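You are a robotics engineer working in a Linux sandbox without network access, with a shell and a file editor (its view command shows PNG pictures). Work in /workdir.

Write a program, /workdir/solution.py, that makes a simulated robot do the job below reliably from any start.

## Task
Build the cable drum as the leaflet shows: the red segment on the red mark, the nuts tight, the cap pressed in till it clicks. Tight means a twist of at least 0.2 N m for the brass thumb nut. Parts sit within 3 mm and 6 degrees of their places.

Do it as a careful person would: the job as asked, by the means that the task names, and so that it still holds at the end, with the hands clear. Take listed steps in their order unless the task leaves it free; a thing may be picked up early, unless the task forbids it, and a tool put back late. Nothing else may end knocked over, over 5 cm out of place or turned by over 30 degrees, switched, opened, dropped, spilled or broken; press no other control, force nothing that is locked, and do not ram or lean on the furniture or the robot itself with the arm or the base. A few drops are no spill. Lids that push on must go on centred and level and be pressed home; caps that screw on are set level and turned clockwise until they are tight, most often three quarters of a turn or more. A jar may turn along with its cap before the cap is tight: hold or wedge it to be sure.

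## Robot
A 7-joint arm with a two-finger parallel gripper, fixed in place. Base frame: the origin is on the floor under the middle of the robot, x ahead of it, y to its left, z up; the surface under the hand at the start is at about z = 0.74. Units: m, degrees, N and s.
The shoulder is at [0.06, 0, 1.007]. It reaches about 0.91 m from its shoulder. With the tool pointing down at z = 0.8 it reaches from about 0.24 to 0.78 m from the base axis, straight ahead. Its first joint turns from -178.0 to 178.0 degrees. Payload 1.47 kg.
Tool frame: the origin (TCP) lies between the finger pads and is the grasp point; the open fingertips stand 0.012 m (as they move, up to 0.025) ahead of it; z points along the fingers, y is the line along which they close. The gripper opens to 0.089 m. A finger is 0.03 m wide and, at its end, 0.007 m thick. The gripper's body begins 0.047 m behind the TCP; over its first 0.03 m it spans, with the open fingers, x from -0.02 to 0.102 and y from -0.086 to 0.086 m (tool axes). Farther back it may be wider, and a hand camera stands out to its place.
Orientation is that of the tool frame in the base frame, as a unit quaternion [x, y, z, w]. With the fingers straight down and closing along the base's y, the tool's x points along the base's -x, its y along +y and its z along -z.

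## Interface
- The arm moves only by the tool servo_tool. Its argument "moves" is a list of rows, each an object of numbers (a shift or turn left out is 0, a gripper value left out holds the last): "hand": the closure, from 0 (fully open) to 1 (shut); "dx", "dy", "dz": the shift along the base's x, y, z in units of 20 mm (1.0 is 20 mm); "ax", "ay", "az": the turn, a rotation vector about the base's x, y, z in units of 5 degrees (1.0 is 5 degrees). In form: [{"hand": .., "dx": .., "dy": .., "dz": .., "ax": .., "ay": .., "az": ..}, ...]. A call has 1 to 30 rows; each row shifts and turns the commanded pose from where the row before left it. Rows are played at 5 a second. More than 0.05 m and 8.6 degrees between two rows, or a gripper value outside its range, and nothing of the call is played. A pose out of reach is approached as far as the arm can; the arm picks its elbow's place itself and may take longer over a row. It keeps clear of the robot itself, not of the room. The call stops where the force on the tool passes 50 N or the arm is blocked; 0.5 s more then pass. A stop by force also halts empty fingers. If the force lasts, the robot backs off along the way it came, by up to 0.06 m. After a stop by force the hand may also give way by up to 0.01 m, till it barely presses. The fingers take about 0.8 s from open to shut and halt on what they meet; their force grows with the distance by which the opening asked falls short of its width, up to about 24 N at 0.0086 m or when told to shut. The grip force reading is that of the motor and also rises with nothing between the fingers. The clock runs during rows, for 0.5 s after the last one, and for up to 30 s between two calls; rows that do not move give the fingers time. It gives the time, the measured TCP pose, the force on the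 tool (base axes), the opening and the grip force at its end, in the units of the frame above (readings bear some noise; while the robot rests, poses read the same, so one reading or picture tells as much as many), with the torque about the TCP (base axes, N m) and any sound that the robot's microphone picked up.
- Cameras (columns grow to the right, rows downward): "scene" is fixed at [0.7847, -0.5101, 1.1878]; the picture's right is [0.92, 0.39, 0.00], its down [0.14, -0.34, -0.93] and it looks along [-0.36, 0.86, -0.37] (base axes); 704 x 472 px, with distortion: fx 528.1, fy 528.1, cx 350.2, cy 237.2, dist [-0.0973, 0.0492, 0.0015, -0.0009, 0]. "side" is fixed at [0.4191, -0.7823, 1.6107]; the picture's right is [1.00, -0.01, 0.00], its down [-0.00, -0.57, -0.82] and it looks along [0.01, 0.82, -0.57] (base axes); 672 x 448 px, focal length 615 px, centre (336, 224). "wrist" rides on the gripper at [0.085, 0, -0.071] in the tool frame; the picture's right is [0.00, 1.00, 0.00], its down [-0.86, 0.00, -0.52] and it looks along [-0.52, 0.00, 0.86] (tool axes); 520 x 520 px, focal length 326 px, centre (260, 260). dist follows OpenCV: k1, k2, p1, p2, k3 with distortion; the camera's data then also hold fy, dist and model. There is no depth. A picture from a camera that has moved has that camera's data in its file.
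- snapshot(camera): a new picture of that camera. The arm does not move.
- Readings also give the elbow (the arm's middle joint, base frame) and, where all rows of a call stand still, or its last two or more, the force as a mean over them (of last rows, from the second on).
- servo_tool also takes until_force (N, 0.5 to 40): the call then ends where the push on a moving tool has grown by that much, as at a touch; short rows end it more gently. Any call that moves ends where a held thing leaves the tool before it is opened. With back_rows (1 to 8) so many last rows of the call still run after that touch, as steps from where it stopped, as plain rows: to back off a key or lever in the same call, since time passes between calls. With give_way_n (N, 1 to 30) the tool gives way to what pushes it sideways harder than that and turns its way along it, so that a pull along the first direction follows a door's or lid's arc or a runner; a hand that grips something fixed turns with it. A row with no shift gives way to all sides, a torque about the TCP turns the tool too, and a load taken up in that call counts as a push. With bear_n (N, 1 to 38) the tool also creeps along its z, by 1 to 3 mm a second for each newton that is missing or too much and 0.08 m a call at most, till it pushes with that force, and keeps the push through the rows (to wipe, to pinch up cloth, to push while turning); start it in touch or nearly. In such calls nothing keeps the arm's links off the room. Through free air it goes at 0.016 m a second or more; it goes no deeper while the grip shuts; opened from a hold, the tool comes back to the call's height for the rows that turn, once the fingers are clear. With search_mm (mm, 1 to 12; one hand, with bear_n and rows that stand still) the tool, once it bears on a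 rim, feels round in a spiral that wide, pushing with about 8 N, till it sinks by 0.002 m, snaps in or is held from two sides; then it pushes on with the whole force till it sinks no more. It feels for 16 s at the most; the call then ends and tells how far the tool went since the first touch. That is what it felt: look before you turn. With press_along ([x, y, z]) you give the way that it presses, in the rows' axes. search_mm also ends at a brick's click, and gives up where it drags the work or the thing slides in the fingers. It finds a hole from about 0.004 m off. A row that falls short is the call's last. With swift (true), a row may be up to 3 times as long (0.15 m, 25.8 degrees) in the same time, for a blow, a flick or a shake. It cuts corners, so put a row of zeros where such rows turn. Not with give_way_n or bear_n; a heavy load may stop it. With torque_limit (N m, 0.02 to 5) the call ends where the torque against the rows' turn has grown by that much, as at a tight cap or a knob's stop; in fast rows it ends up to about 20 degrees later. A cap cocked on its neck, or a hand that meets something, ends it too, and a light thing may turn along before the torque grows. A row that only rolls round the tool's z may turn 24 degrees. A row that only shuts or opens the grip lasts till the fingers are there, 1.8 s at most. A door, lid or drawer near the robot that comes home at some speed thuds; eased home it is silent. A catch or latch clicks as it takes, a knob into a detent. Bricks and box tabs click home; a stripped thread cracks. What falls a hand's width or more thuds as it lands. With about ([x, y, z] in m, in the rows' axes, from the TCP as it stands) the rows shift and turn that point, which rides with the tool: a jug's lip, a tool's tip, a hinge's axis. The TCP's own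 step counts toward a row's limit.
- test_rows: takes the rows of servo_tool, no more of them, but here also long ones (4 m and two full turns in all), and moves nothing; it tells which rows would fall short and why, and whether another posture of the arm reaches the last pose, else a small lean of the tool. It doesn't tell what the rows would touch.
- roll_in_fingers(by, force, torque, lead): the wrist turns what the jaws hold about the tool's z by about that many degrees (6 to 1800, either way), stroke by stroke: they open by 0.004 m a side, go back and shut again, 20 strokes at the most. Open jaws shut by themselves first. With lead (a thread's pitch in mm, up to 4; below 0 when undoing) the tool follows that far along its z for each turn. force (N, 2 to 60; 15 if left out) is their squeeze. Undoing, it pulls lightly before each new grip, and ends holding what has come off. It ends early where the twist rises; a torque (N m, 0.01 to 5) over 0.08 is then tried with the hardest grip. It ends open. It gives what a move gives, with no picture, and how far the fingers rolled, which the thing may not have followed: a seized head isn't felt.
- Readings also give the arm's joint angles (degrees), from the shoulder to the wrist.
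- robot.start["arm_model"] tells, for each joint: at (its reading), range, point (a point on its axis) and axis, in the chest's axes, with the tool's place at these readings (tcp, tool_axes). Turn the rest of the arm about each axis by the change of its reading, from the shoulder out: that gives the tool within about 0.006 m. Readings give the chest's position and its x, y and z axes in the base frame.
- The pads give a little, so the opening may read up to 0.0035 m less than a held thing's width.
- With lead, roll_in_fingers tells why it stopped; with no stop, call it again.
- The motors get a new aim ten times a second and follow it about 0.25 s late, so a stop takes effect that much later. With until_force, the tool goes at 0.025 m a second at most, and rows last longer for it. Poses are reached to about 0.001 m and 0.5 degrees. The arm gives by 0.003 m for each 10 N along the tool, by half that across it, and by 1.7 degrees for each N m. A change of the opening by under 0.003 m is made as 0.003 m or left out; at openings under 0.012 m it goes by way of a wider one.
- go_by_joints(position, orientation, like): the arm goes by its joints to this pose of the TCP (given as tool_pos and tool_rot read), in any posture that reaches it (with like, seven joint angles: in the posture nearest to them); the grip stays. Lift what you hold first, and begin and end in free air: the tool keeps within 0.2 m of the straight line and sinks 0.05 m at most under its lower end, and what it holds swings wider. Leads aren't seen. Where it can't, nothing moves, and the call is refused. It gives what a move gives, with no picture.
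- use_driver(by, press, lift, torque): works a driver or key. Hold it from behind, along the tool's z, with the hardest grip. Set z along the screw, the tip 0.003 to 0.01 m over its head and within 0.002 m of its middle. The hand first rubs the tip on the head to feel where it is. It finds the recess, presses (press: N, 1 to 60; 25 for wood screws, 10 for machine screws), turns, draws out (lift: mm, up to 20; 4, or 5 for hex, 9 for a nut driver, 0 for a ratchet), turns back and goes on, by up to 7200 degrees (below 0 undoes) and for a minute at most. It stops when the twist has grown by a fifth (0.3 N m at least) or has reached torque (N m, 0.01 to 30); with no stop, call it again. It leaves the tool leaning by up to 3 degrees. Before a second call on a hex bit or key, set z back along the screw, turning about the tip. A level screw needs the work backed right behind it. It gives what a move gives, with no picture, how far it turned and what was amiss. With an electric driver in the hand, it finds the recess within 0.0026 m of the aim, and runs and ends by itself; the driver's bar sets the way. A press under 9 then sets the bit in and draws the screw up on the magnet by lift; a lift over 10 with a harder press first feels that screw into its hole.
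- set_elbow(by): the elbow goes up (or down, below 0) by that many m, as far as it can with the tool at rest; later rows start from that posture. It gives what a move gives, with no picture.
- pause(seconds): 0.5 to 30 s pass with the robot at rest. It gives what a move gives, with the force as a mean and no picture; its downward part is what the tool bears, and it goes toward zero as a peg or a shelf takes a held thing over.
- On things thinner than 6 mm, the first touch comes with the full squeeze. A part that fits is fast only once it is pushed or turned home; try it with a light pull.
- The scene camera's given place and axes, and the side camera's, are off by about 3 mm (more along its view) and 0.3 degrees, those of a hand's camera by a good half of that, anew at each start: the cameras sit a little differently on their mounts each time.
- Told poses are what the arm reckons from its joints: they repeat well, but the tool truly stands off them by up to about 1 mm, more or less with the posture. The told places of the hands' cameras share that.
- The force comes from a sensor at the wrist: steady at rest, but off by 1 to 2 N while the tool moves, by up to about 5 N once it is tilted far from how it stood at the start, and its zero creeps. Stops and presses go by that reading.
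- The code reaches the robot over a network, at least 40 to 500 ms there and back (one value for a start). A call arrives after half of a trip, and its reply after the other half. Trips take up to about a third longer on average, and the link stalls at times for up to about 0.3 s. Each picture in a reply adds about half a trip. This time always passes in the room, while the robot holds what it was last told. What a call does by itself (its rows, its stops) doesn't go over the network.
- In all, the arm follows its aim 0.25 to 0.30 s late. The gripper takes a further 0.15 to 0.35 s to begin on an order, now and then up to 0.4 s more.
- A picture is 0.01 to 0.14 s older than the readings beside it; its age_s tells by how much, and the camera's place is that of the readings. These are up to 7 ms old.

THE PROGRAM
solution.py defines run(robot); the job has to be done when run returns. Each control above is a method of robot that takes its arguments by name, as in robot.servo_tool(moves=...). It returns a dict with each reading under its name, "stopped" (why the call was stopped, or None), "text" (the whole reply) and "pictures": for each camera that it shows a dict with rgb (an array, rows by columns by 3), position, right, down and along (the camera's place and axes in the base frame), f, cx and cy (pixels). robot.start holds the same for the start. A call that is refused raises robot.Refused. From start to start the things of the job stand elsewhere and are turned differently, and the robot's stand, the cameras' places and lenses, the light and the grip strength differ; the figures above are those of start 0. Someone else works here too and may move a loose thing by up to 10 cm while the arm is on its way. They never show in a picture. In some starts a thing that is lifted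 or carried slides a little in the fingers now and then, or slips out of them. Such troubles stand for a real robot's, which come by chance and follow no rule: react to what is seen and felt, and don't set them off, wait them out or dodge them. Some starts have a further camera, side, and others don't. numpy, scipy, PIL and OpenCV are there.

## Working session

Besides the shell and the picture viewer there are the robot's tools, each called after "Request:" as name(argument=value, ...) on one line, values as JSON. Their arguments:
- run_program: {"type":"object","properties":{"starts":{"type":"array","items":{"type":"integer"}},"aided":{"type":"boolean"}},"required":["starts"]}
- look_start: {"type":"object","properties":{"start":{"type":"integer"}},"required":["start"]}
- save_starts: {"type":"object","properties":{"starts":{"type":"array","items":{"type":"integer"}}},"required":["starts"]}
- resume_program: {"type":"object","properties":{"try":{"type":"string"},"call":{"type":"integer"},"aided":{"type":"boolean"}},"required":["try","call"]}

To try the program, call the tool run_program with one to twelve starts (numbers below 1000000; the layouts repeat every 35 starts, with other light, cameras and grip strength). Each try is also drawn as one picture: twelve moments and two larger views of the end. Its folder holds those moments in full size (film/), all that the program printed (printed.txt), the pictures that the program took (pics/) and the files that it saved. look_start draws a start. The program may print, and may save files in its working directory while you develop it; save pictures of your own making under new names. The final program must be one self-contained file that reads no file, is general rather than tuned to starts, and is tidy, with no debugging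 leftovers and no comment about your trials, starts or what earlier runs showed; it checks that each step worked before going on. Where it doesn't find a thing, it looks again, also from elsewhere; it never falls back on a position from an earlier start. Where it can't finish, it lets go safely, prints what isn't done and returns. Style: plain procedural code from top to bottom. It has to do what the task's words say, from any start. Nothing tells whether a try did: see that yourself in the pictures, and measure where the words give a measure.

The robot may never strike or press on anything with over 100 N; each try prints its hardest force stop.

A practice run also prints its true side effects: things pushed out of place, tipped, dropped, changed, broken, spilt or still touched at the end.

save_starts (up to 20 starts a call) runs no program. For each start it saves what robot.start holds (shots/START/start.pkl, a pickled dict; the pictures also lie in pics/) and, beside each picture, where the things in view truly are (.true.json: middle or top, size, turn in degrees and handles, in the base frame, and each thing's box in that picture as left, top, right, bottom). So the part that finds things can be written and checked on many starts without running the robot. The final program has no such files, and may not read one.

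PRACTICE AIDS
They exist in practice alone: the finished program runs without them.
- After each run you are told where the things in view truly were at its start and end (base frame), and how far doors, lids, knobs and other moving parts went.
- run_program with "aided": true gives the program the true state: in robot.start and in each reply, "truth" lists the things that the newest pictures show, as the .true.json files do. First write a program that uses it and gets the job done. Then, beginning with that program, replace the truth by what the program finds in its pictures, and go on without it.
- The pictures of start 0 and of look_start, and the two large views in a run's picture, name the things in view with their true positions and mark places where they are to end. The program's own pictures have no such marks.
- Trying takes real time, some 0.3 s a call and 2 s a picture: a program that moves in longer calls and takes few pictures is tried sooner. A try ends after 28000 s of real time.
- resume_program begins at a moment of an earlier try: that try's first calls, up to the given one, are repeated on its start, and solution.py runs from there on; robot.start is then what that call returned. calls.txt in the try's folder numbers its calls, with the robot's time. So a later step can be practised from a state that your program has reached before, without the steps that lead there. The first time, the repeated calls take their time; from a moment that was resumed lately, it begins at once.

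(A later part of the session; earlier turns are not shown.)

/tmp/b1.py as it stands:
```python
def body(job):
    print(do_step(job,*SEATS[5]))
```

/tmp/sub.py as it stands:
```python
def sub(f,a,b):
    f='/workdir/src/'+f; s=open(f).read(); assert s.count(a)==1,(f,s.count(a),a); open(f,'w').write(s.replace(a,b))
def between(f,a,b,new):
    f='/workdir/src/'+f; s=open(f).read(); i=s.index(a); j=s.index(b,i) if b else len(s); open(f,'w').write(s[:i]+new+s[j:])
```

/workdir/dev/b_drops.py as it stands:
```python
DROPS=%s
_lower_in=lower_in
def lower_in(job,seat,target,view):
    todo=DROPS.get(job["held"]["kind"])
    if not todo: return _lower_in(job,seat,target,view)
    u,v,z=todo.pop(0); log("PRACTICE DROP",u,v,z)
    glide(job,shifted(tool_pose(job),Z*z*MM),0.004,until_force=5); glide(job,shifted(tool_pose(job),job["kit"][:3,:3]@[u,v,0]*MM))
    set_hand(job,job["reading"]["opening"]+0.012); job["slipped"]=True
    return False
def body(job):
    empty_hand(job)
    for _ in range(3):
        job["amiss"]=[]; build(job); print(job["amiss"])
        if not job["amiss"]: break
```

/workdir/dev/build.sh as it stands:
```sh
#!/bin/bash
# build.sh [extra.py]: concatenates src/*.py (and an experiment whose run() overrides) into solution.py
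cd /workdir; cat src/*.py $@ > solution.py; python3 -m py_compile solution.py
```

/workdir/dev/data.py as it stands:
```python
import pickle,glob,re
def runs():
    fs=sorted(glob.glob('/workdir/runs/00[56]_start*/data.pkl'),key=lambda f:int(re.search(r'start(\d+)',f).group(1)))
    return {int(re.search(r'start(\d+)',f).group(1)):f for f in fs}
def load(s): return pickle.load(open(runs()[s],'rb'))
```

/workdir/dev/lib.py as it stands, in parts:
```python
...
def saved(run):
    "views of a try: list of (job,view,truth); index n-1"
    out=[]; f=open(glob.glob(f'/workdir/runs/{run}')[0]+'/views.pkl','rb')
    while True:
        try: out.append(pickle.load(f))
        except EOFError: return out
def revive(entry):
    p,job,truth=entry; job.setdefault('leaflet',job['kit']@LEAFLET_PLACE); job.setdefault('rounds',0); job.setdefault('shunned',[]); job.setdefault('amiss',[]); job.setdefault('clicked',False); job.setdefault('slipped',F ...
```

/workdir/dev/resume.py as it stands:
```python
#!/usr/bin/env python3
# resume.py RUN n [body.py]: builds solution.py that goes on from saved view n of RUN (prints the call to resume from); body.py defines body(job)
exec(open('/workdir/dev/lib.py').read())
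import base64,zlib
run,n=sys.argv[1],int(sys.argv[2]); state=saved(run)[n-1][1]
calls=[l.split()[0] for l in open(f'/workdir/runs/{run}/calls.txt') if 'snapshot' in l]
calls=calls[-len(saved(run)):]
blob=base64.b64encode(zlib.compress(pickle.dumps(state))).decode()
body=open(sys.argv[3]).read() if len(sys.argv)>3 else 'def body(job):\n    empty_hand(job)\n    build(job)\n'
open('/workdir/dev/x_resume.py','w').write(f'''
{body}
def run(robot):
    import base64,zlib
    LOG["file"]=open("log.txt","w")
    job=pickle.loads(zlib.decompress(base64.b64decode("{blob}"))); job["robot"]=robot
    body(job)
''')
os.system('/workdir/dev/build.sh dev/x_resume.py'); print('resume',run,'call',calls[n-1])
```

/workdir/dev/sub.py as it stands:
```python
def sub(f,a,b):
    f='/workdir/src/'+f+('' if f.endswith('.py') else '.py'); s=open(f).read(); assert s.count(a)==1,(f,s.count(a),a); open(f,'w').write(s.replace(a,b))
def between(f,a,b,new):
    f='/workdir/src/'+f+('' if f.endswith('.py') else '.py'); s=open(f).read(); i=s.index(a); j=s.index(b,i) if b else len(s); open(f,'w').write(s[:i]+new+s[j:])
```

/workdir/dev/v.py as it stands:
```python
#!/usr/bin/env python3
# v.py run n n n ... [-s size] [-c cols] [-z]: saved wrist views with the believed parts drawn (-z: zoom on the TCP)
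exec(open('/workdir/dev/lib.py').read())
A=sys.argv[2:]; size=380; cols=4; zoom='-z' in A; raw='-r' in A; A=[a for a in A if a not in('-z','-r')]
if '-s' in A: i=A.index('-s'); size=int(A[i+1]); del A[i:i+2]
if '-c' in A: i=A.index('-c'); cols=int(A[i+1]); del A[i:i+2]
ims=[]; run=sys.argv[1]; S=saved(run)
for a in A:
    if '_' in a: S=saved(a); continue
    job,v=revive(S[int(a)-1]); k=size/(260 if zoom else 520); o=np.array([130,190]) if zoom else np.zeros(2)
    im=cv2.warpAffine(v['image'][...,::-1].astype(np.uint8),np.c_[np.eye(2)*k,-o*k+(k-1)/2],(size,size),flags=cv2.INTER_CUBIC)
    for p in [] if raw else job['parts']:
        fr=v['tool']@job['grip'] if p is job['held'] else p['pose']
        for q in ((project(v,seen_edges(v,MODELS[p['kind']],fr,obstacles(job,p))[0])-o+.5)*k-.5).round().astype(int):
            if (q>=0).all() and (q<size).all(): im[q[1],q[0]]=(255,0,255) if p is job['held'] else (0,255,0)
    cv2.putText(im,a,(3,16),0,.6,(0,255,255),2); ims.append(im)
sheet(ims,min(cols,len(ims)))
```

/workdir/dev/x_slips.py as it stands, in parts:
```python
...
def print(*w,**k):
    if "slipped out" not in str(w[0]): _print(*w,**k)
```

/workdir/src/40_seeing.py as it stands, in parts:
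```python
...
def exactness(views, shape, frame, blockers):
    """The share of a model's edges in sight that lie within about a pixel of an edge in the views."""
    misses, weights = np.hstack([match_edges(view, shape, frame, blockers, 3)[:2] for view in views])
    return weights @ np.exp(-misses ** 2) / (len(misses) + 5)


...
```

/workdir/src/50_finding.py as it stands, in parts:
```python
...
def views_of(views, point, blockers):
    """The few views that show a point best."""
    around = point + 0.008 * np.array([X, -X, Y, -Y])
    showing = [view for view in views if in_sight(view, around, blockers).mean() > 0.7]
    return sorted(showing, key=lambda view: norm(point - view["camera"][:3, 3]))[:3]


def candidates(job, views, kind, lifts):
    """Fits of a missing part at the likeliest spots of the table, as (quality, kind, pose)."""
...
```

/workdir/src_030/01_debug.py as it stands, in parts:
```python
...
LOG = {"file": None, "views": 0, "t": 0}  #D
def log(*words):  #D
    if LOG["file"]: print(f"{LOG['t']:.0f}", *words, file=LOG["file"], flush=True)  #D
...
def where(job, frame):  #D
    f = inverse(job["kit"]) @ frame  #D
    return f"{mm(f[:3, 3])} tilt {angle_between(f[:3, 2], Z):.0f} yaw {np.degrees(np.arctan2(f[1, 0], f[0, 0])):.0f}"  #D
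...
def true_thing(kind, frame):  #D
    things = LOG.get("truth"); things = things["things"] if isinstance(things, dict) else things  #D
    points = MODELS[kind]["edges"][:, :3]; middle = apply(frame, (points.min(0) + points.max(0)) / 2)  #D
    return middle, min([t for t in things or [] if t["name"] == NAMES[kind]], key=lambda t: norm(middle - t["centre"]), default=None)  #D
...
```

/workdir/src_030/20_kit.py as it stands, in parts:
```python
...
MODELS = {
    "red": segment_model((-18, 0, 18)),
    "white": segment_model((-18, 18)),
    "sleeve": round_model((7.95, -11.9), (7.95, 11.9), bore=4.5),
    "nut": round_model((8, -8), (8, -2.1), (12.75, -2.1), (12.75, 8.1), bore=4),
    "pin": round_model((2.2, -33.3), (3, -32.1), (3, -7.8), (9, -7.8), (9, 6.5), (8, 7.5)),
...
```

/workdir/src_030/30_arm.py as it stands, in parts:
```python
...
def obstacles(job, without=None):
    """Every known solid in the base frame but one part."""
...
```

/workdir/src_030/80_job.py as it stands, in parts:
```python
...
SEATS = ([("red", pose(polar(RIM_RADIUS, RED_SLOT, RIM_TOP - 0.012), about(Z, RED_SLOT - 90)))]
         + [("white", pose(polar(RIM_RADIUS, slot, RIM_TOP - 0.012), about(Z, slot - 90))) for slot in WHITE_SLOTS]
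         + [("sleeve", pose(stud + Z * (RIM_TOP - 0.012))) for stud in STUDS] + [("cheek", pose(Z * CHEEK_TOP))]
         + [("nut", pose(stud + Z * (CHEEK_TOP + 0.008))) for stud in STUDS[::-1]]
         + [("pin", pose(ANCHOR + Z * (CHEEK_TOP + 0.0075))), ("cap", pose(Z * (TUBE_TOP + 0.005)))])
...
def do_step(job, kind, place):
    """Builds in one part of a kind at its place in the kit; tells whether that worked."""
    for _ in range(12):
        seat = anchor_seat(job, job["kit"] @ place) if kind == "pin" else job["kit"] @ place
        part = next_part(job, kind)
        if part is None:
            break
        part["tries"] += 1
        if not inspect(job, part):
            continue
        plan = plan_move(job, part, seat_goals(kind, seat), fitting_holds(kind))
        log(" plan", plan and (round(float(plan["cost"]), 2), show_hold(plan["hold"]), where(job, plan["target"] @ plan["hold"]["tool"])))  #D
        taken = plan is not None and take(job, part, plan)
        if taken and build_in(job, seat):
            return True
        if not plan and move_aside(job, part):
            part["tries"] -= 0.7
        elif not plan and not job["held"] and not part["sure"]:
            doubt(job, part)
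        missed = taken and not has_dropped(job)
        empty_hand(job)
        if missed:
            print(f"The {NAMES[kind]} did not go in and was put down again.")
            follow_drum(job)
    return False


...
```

View /workdir/view/a.png

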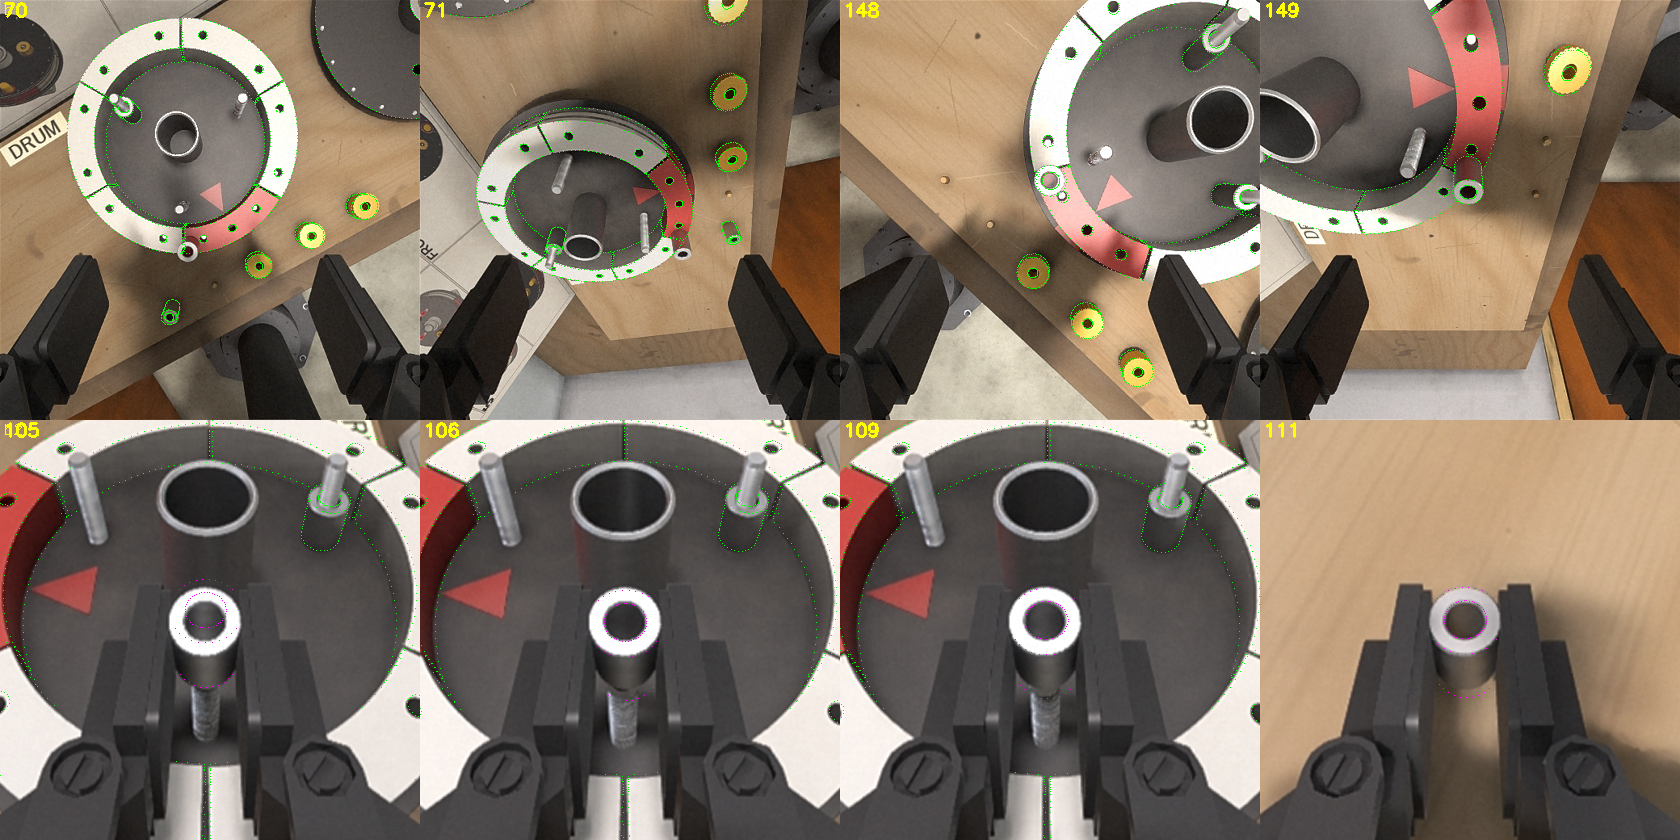

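```bash
cd /workdir && python3 - <<'EOF'
exec(open('/workdir/dev/sub.py').read())
sub('80_job','    for _ in range(12):\n        seat','    for _ in range(16):\n        seat')
s=open('/workdir/dev/b_drops.py').read()
s=s%'{"sleeve":[(-40,-45,15),(-90,-10,20),(-30,45,25),(-110,15,10),(-10,-62,20),(-62,8,25),(-55,66,20),(6,2,15)]}'
s=s[:s.index('def body')]+'''def body(job):
    for _ in range(2):
        if do_step(job,*SEATS[7]): break
'''
open('/tmp/b1.py','w').write(s)
EOF
python3 dev/resume.py 033_start319 67 /tmp/b1.py
```

```text
resume 033_start319 call 232
```

Request:
resume_program(try="033_start319", call=232, aided=true)

```text
start 319: the program ran to its end; ended at 5160 s after 1806 calls; force stops 0; side effects: none; picture: runs/035_start319/film.png
truly, at the start (base frame, m): red rim segment middle [0.39, 0.468, 0.765], turned -43.0 degrees; white rim segment middle [0.217, 0.459, 0.765], turned -45.0 degrees; white rim segment middle [0.415, 0.515, 0.765], turned -42.0 degrees; white rim segment middle [0.368, 0.685, 0.764], turned 47.0 degrees; white rim segment middle [0.334, 0.411, 0.765], turned -44.0 degrees; white rim segment middle [0.225, 0.592, 0.762], turned 83.0 degrees; top drum cheek middle [0.723, 0.171, 0.771], turned -45.0 degrees; spacer sleeve middle [0.374, 0.324, 0.766], turned -45.0 degrees; spacer sleeve middle [0.385, 0.282, 0.766], turned -82.0 degrees; spacer sleeve middle [0.33, 0.337, 0.766], turned -57.0 degrees; anchor pin middle [0.607, 0.083, 0.774], turned 22.0 degrees; brass thumb nut middle [0.491, 0.208, 0.761], turned -45.0 degrees; brass thumb nut middle [0.533, 0.165, 0.761], turned -45.0 degrees; brass thumb nut middle [0.447, 0.25, 0.761], turned -22.0 degrees; shaft cap middle [0.648,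 0.052, 0.763], turned -24.0 degrees
truly, at the end (base frame, m): red rim segment middle [0.487, 0.296, 0.799], turned -45.0 degrees; white rim segment middle [0.563, 0.275, 0.799], turned 15.0 degrees; white rim segment middle [0.522, 0.427, 0.799], turned -165.0 degrees; white rim segment middle [0.618, 0.331, 0.799], turned 75.0 degrees; white rim segment middle [0.598, 0.407, 0.799], turned 135.0 degrees; white rim segment middle [0.467, 0.372, 0.799], turned -105.0 degrees; top drum cheek middle [0.723, 0.171, 0.771], turned -45.0 degrees; spacer sleeve middle [0.539, 0.374, 0.795], turned -84.0 degrees; spacer sleeve middle [0.541, 0.35, 0.8], turned -117.0 degrees; spacer sleeve middle [0.557, 0.404, 0.8], turned 48.0 degrees; anchor pin middle [0.607, 0.083, 0.774], turned 22.0 degrees; brass thumb nut middle [0.491, 0.208, 0.761], turned -45.0 degrees; brass thumb nut middle [0.533, 0.165, 0.761], turned -45.0 degrees; brass thumb nut middle [0.447, 0.25, 0.761], turned -22.0 degrees; shaft cap middle [0.648, 0.052, 0.763], turned -24.0 degrees
The spacer sleeve slipped out of the fingers and is searched for.
The spacer sleeve slipped out of the fingers and is searched for.
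The spacer sleeve slipped out of the fingers and is searched for.
The spacer sleeve slipped out of the fingers and is searched for.
The spacer sleeve slipped out of the fingers and is searched for.
The spacer sleeve slipped out of the fingers and is searched for.
```

```bash
cd /workdir && grep -v "seed\|  call\|gripped\|lifted\| grip \|DROPPED" runs/035_start319/log.txt | cut -c1-170 | head -70
```

```text
556  inspect sleeve [1, 2] 0.61 [-100.7 -137.4 12.2] tilt 0 yaw 45 moved [1.0 -0.6 0.4] 
556  plan (0.18, 'w16 t10 c0.1 g16', '[45.4 0.0 66.9] tilt 170 yaw -0')
562  last look 3 0.7 [-0.2 -0.2 -0.2 | -0.0 -0.0 0.0] 
576 PRACTICE DROP -40 -45 15
704   found sleeve 0.57 [14.4 -44.6 46.9] tilt 0 yaw 45 
739  inspect sleeve [29, 30] 0.53 [13.7 -44.8 46.6] tilt 0 yaw 45 moved [-0.6 0.4 -0.3] 
739  plan (0.72, 'w16 t10 c0.3 g16', '[48.0 1.6 69.5] tilt 170 yaw 165')
752  last look 31 0.72 [0.5 -0.2 0.1 | 0.0 0.0 -0.0] 
763 PRACTICE DROP -90 -10 20
883   found sleeve 0.25 [186.1 118.4 -1.2] tilt 65 yaw 175 TRUTH [-199.8 100.7 47.9] tilt 0 vs 65
933  inspect sleeve [57, 58] 0.36 [203.6 117.1 6.9] tilt 95 yaw -180 moved [11.5 -13.3 8.2] TRUTH [-211.3 114.0 39.7] tilt 0 vs 95
1036   found sleeve 0.43 [-21.4 15.1 43.2] tilt 90 yaw 151 
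1074  inspect sleeve [81, 82] 0.24 [-22.1 14.7 43.2] tilt 90 yaw 151 moved [-0.8 0.2 0.0] 
1179   found sleeve 0.22 [91.5 85.5 12.8] tilt 64 yaw -178 TRUTH [-109.6 57.2 33.8] tilt 0 vs 64
1221  inspect sleeve [105, 106] 0.13 [73.3 86.0 20.0] tilt 85 yaw -27 moved [-12.5 13.2 7.2] TRUTH [-97.0 43.9 26.6] tilt 0 vs 85
1320   found sleeve 0.32 [-22.1 14.3 43.0] tilt 90 yaw -29 
1354  inspect sleeve [129, 130] 0.23 [-22.0 14.7 43.1] tilt 89 yaw -30 moved [0.4 0.2 0.1] 
1456   found sleeve 0.26 [-21.8 14.9 43.2] tilt 90 yaw -30 
1489  inspect sleeve [153, 154] 0.31 [-22.0 14.6 42.9] tilt 90 yaw -30 moved [-0.4 -0.1 -0.3] 
1644  inspect sleeve [177, 178, 179] 0.48 [-62.9 -159.5 12.1] tilt 0 yaw 45 moved [0.5 -0.0 0.2] 
1644  plan (0.74, 'w16 t-10 c0.6 g16', '[52.7 0.0 68.6] tilt 170 yaw -0')
1655  last look 180 0.7 [-0.1 -0.2 0.2 | -0.0 0.0 -0.0] 
1669 PRACTICE DROP -30 45 25
1687   found sleeve 0.52 [24.4 49.9 46.8] tilt 0 yaw 45 
1708  inspect sleeve [184, 185] 0.61 [24.3 50.3 46.7] tilt 0 yaw 45 moved [0.2 0.3 -0.1] 
1708  plan (0.61, 'w16 t10 c0.3 g16', '[40.5 -0.0 66.0] tilt 170 yaw -0')
1716  last look 186 0.74 [-0.1 0.0 -0.4 | 0.0 0.0 -0.0] 
1728 PRACTICE DROP -110 15 10
1795   found sleeve 0.48 [-54.7 15.9 46.9] tilt 0 yaw 45 
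1837   found sleeve 0.23 [-120.4 116.9 -1.7] tilt 81 yaw 2 TRUTH [18.4 -114.6 48.4] tilt 0 vs 81
1875  inspect sleeve [212, 213] 0.6 [-55.3 15.5 46.8] tilt 0 yaw 45 moved [-0.7 0.2 -0.1] 
1875  plan (1.3, 'w16 t10 c0.3 g16', '[40.5 -0.0 66.0] tilt 170 yaw -0')
1886  last look 214 0.78 [0.1 -0.0 0.1 | 0.0 0.0 -0.0] 
1891  blocked [-1.8 -2.7 -5.3 | -0.3 0.6 0.0]
1906  inspect sleeve [215, 216, 217] 0.56 [-54.3 16.6 46.7] tilt 0 yaw 45 moved [1.5 0.1 -0.1] 
1906  plan (1.58, 'w16 t10 c0.3 g16', '[48.0 1.6 69.5] tilt 170 yaw 165')
1914  last look 218 0.76 [0.0 0.2 0.1 | -0.0 0.0 0.0] 
1930 PRACTICE DROP -10 -62 20
2078  inspect sleeve [244, 245] 0.11 [-121.2 116.4 -1.8] tilt 85 yaw 1 moved [-0.9 0.2 -0.1] TRUTH [19.4 -114.8 48.4] tilt 0 vs 85
2298   found sleeve 0.25 [-202.3 116.1 6.9] tilt 98 yaw -0 TRUTH [77.0 -171.8 39.7] tilt 0 vs 98
2333  inspect sleeve [290, 291] 0.23 [-201.3 119.3 9.7] tilt 79 yaw 1 moved [2.9 1.6 2.7] TRUTH [74.0 -173.4 37.0] tilt 0 vs 79
2544   found sleeve 0.22 [-182.2 117.4 -5.0] tilt 90 yaw 180 TRUTH [61.9 -158.5 51.7] tilt 0 vs 90
2580  inspect sleeve [336, 337] 0.31 [-182.8 116.4 -5.0] tilt 94 yaw 180 moved [-1.0 -0.3 0.1] TRUTH [62.9 -158.3 51.6] tilt 0 vs 94
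2686   found sleeve 0.2 [164.1 87.7 11.8] tilt 69 yaw 177 TRUTH [-162.5 106.9 34.8] tilt 0 vs 69
2726  inspect sleeve [360, 361] 0.1 [158.4 92.3 7.9] tilt 90 yaw -180 moved [-0.8 7.4 -3.9] TRUTH [-161.8 99.6 38.7] tilt 0 vs 90
2844   found sleeve 0.23 [-79.3 86.8 11.5] tilt 65 yaw 176 TRUTH [10.5 -64.2 35.1] tilt 0 vs 65
2885  inspect sleeve [384, 385] 0.12 [-88.1 90.7 22.0] tilt 84 yaw -180 moved [-3.5 9.0 10.5] TRUTH [14.0 -73.2 24.6] tilt 0 vs 84
2988   found sleeve 0.37 [42.5 -63.6 71.0] tilt 0 yaw 45 
3029  inspect sleeve [408, 409] 0.47 [42.5 -63.6 70.8] tilt 1 yaw 45 moved [-0.1 0.0 -0.2] 
3029  plan (0.18, 'w16 t10 c0.1 g16', '[45.4 0.0 66.9] tilt 170 yaw -0')
3040  last look 410 0.65 [0.0 -0.0 -0.2 | 0.0 0.0 -0.0] 
3052 PRACTICE DROP -62 8 25
3277   found sleeve 0.22 [3.7 110.7 42.9] tilt 90 yaw -0 TRUTH [-65.1 -22.6 3.7] tilt 0 vs 90
3277   found sleeve 0.21 [-144.6 117.4 -5.0] tilt 90 yaw -1 TRUTH [35.2 -132.0 51.7] tilt 0 vs 90
3317  inspect sleeve [458, 459] 0.13 [17.5 110.5 34.3] tilt 71 yaw -8 moved [9.6 -9.9 -8.6] TRUTH [-74.7 -12.7 12.3] tilt 0 vs 71
3431   found sleeve 0.26 [-35.2 76.6 67.0] tilt 92 yaw -160 TRUTH [-13.5 -25.9 -20.3] tilt 0 vs 92
3461  inspect sleeve [482, 483] 0.39 [-35.6 77.3 47.7] tilt 71 yaw -154 moved [0.2 0.8 -19.3] TRUTH [-13.7 -26.7 -1.1] tilt 0 vs 71
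3603  inspect sleeve [506, 507] 0.3 [-144.6 116.4 -5.0] tilt 85 yaw 0 moved [-0.8 -0.7 0.0] TRUTH [35.9 -131.3 51.7] tilt 0 vs 85
3702   found sleeve 0.38 [298.7 75.3 20.9] tilt 90 yaw 150 TRUTH [-265.1 156.7 25.7] tilt 0 vs 90
3702   found sleeve 0.36 [112.7 116.5 -5.1] tilt 90 yaw -1 TRUTH [-146.5 50.3 51.7] tilt 0 vs 90
3740  inspect sleeve [530, 531] 0.24 [286.0 77.9 46.7] tilt 85 yaw 161 moved [-7.2 10.8 25.8] TRUTH [-258.0 145.9 -0.1] tilt 0 vs 85
3852   found sleeve 0.31 [158.1 119.4 -1.7] tilt 64 yaw -176 TRUTH [-180.7 80.2 48.4] tilt 0 vs 64
3890  inspect sleeve [554, 555] 0.1 [111.7 116.7 -5.0] tilt 95 yaw 0 moved [-0.5 0.9 0.1] TRUTH [-145.9 49.4 51.6] tilt 0 vs 95
3991   found sleeve 0.34 [184.2 50.8 20.9] tilt 90 yaw 54 TRUTH [-166.7 93.2 25.7] tilt 0 vs 90
4023  inspect sleeve [578, 579] 0.29 [167.9 117.3 9.2] tilt 84 yaw 1 moved [5.5 -8.4 11.0] TRUTH [-202.2 34.6 37.4] tilt 0 vs 84
4023   gone sleeve -0.0 [184.2 50.8 20.9] tilt 90 yaw 54 [578, 579]
4354   found sleeve 0.33 [-2.6 84.4 68.9] tilt 104 yaw 180 TRUTH [-42.1 -8.4 -22.2] tilt 0 vs 104
4354   found sleeve 0.22 [-169.8 95.7 19.1] tilt 98 yaw 179 TRUTH [68.3 -134.4 27.5] tilt 0 vs 98
4393  inspect sleeve [646, 647] 0.41 [16.4 81.6 56.2] tilt 87 yaw -13 moved [11.4 -15.4 -12.7] TRUTH [-53.5 7.0 -9.5] tilt 0 vs 87
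4393   gone sleeve -0.01 [-169.8 95.7 19.1] tilt 98 yaw 179 [647]
```

```bash
cd /workdir; ls -la runs/035_start319/views.pkl; python3 - <<'EOF'
exec(open('/workdir/dev/lib.py').read())
S=saved('035_start319')
with open('/workdir/runs/035_start319/views.pkl','wb') as f:
    for e in S[:440]: pickle.dump(e,f)
EOF
python3 dev/v.py 035_start319 5 6 33 34 81 82 57 58 -s 420 -r
```

```text
-rw-r--r-- 1 agent agent 337244424 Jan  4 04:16 runs/035_start319/views.pkl
```

View /workdir/view/a.png

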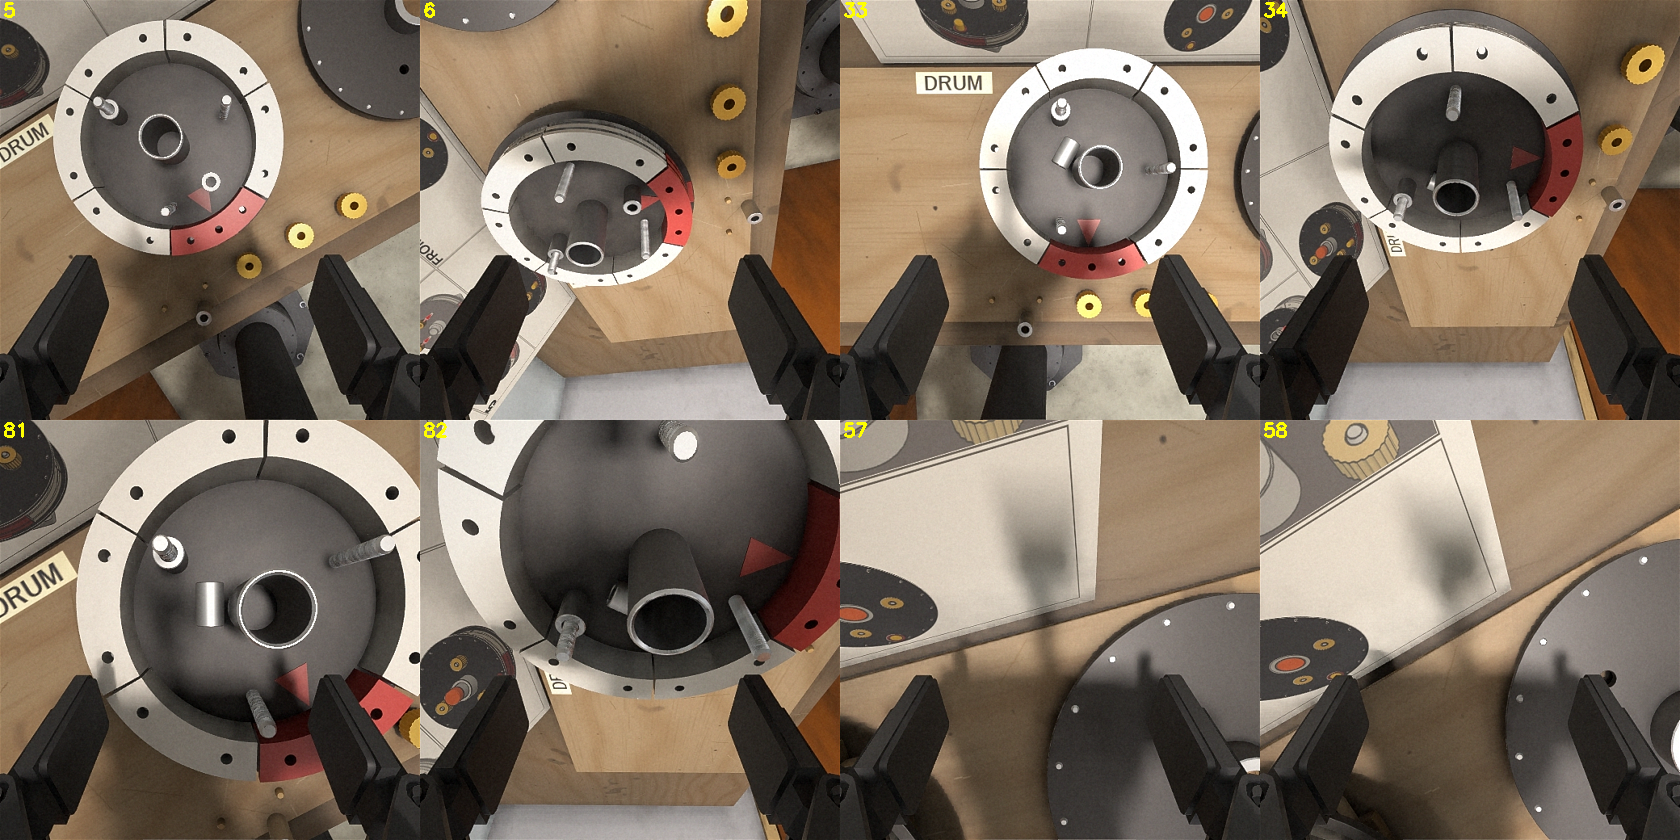

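```bash
cd /workdir && cat > dev/t_drops.py <<'EOF'
# t_drops.py make RUNS.. | test [kinds]: the two views after each drop; is the part found from them?
exec(open('/workdir/dev/lib.py').read())
import re
from multiprocessing import Pool
def make(pats):
    out=[]
    for d in sorted(sum((glob.glob(f'/workdir/runs/{p}*') for p in pats),[])):
        if not os.path.exists(d+'/views.pkl'): continue
        run=os.path.basename(d); S=saved(run); n=0; kind='sleeve'
        for l in open(d+'/log.txt'):
            m=re.search(r'(last look|  grip) (\d+) ',l)
            if m: n=int(m[2])
            if ' STEP' in l: kind=l.split()[2]
            if 'DROPPED' in l and kind!='cheek' and n+2<=len(S) and S[n][2]: out.append((run,kind,n+1,S[n:n+2]))
    pickle.dump(out,open('/workdir/dev/drops.pkl','wb')); print(len(out))
def work(case):
    run,kind,n,entries=case; V=[]
    for e in entries: job,v=revive(e); V.append(v)
    LOG['truth']=V[0]['truth']+V[1]['truth']; out=[]
    for s,k,f in candidates(job,V,kind,(0,0.012)):
        mid,t=true_thing(kind,f); W=views_of(V,f[:3,3]+Z*.012,obstacles(job)) or V
        out.append((t is not None and norm(mid-t['centre'])<0.008,s,exactness(W,MODELS[kind],f,obstacles(job)),where(job,f)))
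    return run,kind,n,out
if __name__=='__main__':
    if sys.argv[1]=='make': make(sys.argv[2:]); sys.exit()
    C=[c for c in pickle.load(open('/workdir/dev/drops.pkl','rb')) if c[1] in sys.argv[2:] or not sys.argv[2:]]
    R=Pool(2).map(work,C); ok=0
    for run,kind,n,out in R:
        T=max([o for o in out if o[0]],default=None); F=max([o for o in out if not o[0]],default=None)
        good=T and T[1]>.5 and (not F or F[1]<T[1]); ok+=bool(good)
        if not good or os.environ.get('ALL'): print(run[:3],run[9:],kind,n,'true',T and f'{T[1]:.2f} {T[2]:.2f}','false',F and f'{F[1]:.2f} {F[2]:.2f} {F[3]}')
    print(ok,'of',len(R))
EOF
export OMP_NUM_THREADS=1; python3 dev/t_drops.py make 022 023 024 028 029 030 032 033 035; time ALL=1 python3 dev/t_drops.py test sleeve
```

```text
89
028 106 sleeve 67 true 0.66 0.67 false None
028 139 sleeve 82 true 0.52 0.75 false 0.25 0.28 [-117.4 96.7 12.5] tilt 63 yaw 84
030 123 sleeve 71 true 0.63 0.65 false None
033 301 sleeve 75 true 0.50 0.61 false 0.33 0.63 [-183.9 102.4 24.6] tilt 56 yaw 178
033 307 sleeve 86 true 0.64 0.57 false None
033 307 sleeve 94 true 0.72 0.56 false None
033 312 sleeve 123 true 0.68 0.66 false None
033 319 sleeve 70 true None false 0.22 0.52 [76.9 89.5 9.6] tilt 100 yaw -50
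033 326 sleeve 84 true 0.70 0.71 false None
033 326 sleeve 93 true 0.43 0.66 false None
033 326 sleeve 118 true 0.48 0.76 false 0.45 0.75 [-488.5 76.9 6.2] tilt 88 yaw 171
033 326 sleeve 139 true 0.70 0.70 false None
035 319 sleeve 5 true None false 0.22 0.62 [-171.8 88.1 14.0] tilt 36 yaw -89
035 319 sleeve 33 true None false None
035 319 sleeve 182 true 0.52 0.75 false None
035 319 sleeve 188 true None false 0.33 0.79 [109.7 118.4 -2.7] tilt 72 yaw 179
035 319 sleeve 220 true None false 0.30 0.73 [185.9 104.2 24.7] tilt 59 yaw 178
035 319 sleeve 412 true None false 0.21 0.65 [121.2 118.2 -2.1] tilt 68 yaw -177
9 of 18
real	1m5.963s
user	1m57.165s
sys	0m0.207s
```

```bash
cd /workdir && ls -la . src dev | head -120 && wc -l src/*.py && cat dev/final.sh dev/build.sh
```

```text
.:
total 380
drwxr-xr-x  15 agent agent   4096 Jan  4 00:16 .
drwxr-xr-x  22 root  root    4096 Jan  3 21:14 ..
drwxr-xr-x   2 agent agent   4096 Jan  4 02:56 __pycache__
drwxr-xr-x   3 agent agent   4096 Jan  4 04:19 dev
-rw-r--r--   1 agent agent  97915 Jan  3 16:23 final_025.py.txt
-rw-r--r--   1 agent agent 100802 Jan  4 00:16 final_031.py.txt
drwxr-xr-x   2 agent agent   4096 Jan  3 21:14 pics
drwxr-xr-x 139 agent agent   4096 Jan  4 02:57 runs
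drwxr-xr-x  37 agent agent   4096 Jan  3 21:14 shots
-rw-r--r--   1 agent agent 113985 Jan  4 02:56 solution.py
drwxr-xr-x   2 agent agent   4096 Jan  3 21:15 src
drwxr-xr-x   2 agent agent   4096 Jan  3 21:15 src_023
drwxr-xr-x   2 agent agent   4096 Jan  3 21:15 src_024
drwxr-xr-x   2 agent agent   4096 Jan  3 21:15 src_025
drwxr-xr-x   2 agent agent   4096 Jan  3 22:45 src_028
drwxr-xr-x   2 agent agent   4096 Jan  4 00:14 src_030
drwxr-xr-x   3 agent agent   4096 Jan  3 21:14 start0
drwxr-xr-x   2 agent agent   4096 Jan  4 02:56 view

dev:
total 66008
drwxr-xr-x  3 agent agent     4096 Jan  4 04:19 .
drwxr-xr-x 15 agent agent     4096 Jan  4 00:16 ..
-rw-r--r--  1 agent agent     2292 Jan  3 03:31 D.pkl
-rw-r--r--  1 agent agent     2309 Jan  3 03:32 D2.pkl
-rw-r--r--  1 agent agent     2461 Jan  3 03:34 D3.pkl
-rw-r--r--  1 agent agent     1140 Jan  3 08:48 b_cap.py
-rw-r--r--  1 agent agent      579 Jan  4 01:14 b_drops.py
-rw-r--r--  1 agent agent      459 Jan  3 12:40 b_nut.py
-rwxr-xr-x  1 agent agent      194 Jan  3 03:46 build.sh
drwxr-xr-x  2 agent agent     4096 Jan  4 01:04 cases
-rw-r--r--  1 agent agent     1210 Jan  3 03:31 core0.py
-rw-r--r--  1 agent agent      275 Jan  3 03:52 data.py
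-rw-r--r--  1 agent agent     6181 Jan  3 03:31 dims.py
-rw-r--r--  1 agent agent      662 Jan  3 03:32 dims2.py
-rw-r--r--  1 agent agent     1563 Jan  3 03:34 dims3.py
-rw-r--r--  1 agent agent 67333527 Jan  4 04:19 drops.pkl
-rw-r--r--  1 agent agent      414 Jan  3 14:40 f.py
-rwxr-xr-x  1 agent agent      221 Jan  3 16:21 final.sh
-rw-r--r--  1 agent agent     2209 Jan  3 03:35 fing.py
-rw-r--r--  1 agent agent     1690 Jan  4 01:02 frompics.py
-rw-r--r--  1 agent agent     2694 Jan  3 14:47 lib.py
-rwxr-xr-x  1 agent agent      637 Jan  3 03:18 m.py
-rw-r--r--  1 agent agent      634 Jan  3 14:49 margins.py
-rw-r--r--  1 agent agent      713 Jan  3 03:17 mont.py
-rw-r--r--  1 agent agent     1090 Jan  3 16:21 overturn.py
-rw-r--r--  1 agent agent     1452 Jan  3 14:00 r.py
-rw-r--r--  1 agent agent      911 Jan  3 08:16 resume.py
-rw-r--r--  1 agent agent     1027 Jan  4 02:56 steps.py
-rw-r--r--  1 agent agent      355 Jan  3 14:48 sub.py
-rw-r--r--  1 agent agent     2062 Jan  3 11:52 t_aim.py
-rw-r--r--  1 agent agent     1154 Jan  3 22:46 t_calib.py
-rw-r--r--  1 agent agent      769 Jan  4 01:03 t_cases.py
-rw-r--r--  1 agent agent     2177 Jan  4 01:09 t_contour.py
-rw-r--r--  1 agent agent     1409 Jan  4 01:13 t_contour2.py
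-rw-r--r--  1 agent agent      706 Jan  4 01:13 t_contour3.py
-rw-r--r--  1 agent agent     1824 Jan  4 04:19 t_drops.py
-rw-r--r--  1 agent agent     1132 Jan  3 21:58 t_edge.py
-rw-r--r--  1 agent agent      652 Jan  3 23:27 t_far.py
-rw-r--r--  1 agent agent     1945 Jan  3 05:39 t_find.py
-rw-r--r--  1 agent agent     1647 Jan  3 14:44 t_grip.py
-rw-r--r--  1 agent agent      363 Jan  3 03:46 t_ik.py
-rw-r--r--  1 agent agent     1889 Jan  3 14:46 t_last.py
-rw-r--r--  1 agent agent     3062 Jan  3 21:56 t_layouts.py
-rw-r--r--  1 agent agent     1106 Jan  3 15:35 t_ray.py
-rw-r--r--  1 agent agent     3026 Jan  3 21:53 t_regrasp.py
-rw-r--r--  1 agent agent      980 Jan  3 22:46 t_rocker.py
-rw-r--r--  1 agent agent     1087 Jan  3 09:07 t_seats.py
-rw-r--r--  1 agent agent      965 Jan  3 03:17 tab.py
-rw-r--r--  1 agent agent      468 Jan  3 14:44 taps.py
-rw-r--r--  1 agent agent      692 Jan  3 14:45 taps2.py
-rw-r--r--  1 agent agent     1622 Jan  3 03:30 tri.py
-rw-r--r--  1 agent agent     1328 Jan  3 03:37 tri2.py
-rw-r--r--  1 agent agent      863 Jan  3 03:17 truth.py
-rw-r--r--  1 agent agent     1506 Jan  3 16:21 unused.py
-rwxr-xr-x  1 agent agent     1165 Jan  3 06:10 v.py
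-rw-r--r--  1 agent agent     2105 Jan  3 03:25 x_base.py
-rw-r--r--  1 agent agent     1942 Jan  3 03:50 x_collect.py
-rw-r--r--  1 agent agent     1608 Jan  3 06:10 x_fine.py
-rw-r--r--  1 agent agent     1219 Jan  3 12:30 x_nut.py
-rw-r--r--  1 agent agent     4449 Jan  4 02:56 x_resume.py
-rw-r--r--  1 agent agent     1200 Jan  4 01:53 x_slips.py
-rw-r--r--  1 agent agent     1433 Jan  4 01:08 x_template.py

src:
total 132
drwxr-xr-x  2 agent agent  4096 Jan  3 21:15 .
drwxr-xr-x 15 agent agent  4096 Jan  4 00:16 ..
-rw-r--r--  1 agent agent   707 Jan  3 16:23 00_head.py
-rw-r--r--  1 agent agent  3157 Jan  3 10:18 01_debug.py
-rw-r--r--  1 agent agent  7890 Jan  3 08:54 10_geometry.py
-rw-r--r--  1 agent agent  7797 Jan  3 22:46 20_kit.py
-rw-r--r--  1 agent agent 13942 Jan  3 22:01 30_arm.py
-rw-r--r--  1 agent agent 12164 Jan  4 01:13 40_seeing.py
-rw-r--r--  1 agent agent  4829 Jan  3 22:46 45_kit_search.py
-rw-r--r--  1 agent agent 16841 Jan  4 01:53 50_finding.py
-rw-r--r--  1 agent agent 15134 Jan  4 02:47 60_grasps.py
-rw-r--r--  1 agent agent 10890 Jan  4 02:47 70_handling.py
-rw-r--r--  1 agent agent 16185 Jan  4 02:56 80_job.py
    20 src/00_head.py
    32 src/01_debug.py
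   191 src/10_geometry.py
   135 src/20_kit.py
   269 src/30_arm.py
   220 src/40_seeing.py
    72 src/45_kit_search.py
   302 src/50_finding.py
   264 src/60_grasps.py
   213 src/70_handling.py
   320 src/80_job.py
  2038 total
#!/bin/bash
# final.sh: builds solution.py without the debugging lines
cd /workdir; cat $(ls src/*.py | grep -v 01_debug) | grep -v '#D$' > solution.py; python3 -m py_compile solution.py
python3 dev/unused.py solution.py
#!/bin/bash
# build.sh [extra.py]: concatenates src/*.py (and an experiment whose run() overrides) into solution.py
cd /workdir; cat src/*.py $@ > solution.py; python3 -m py_compile solution.py
```

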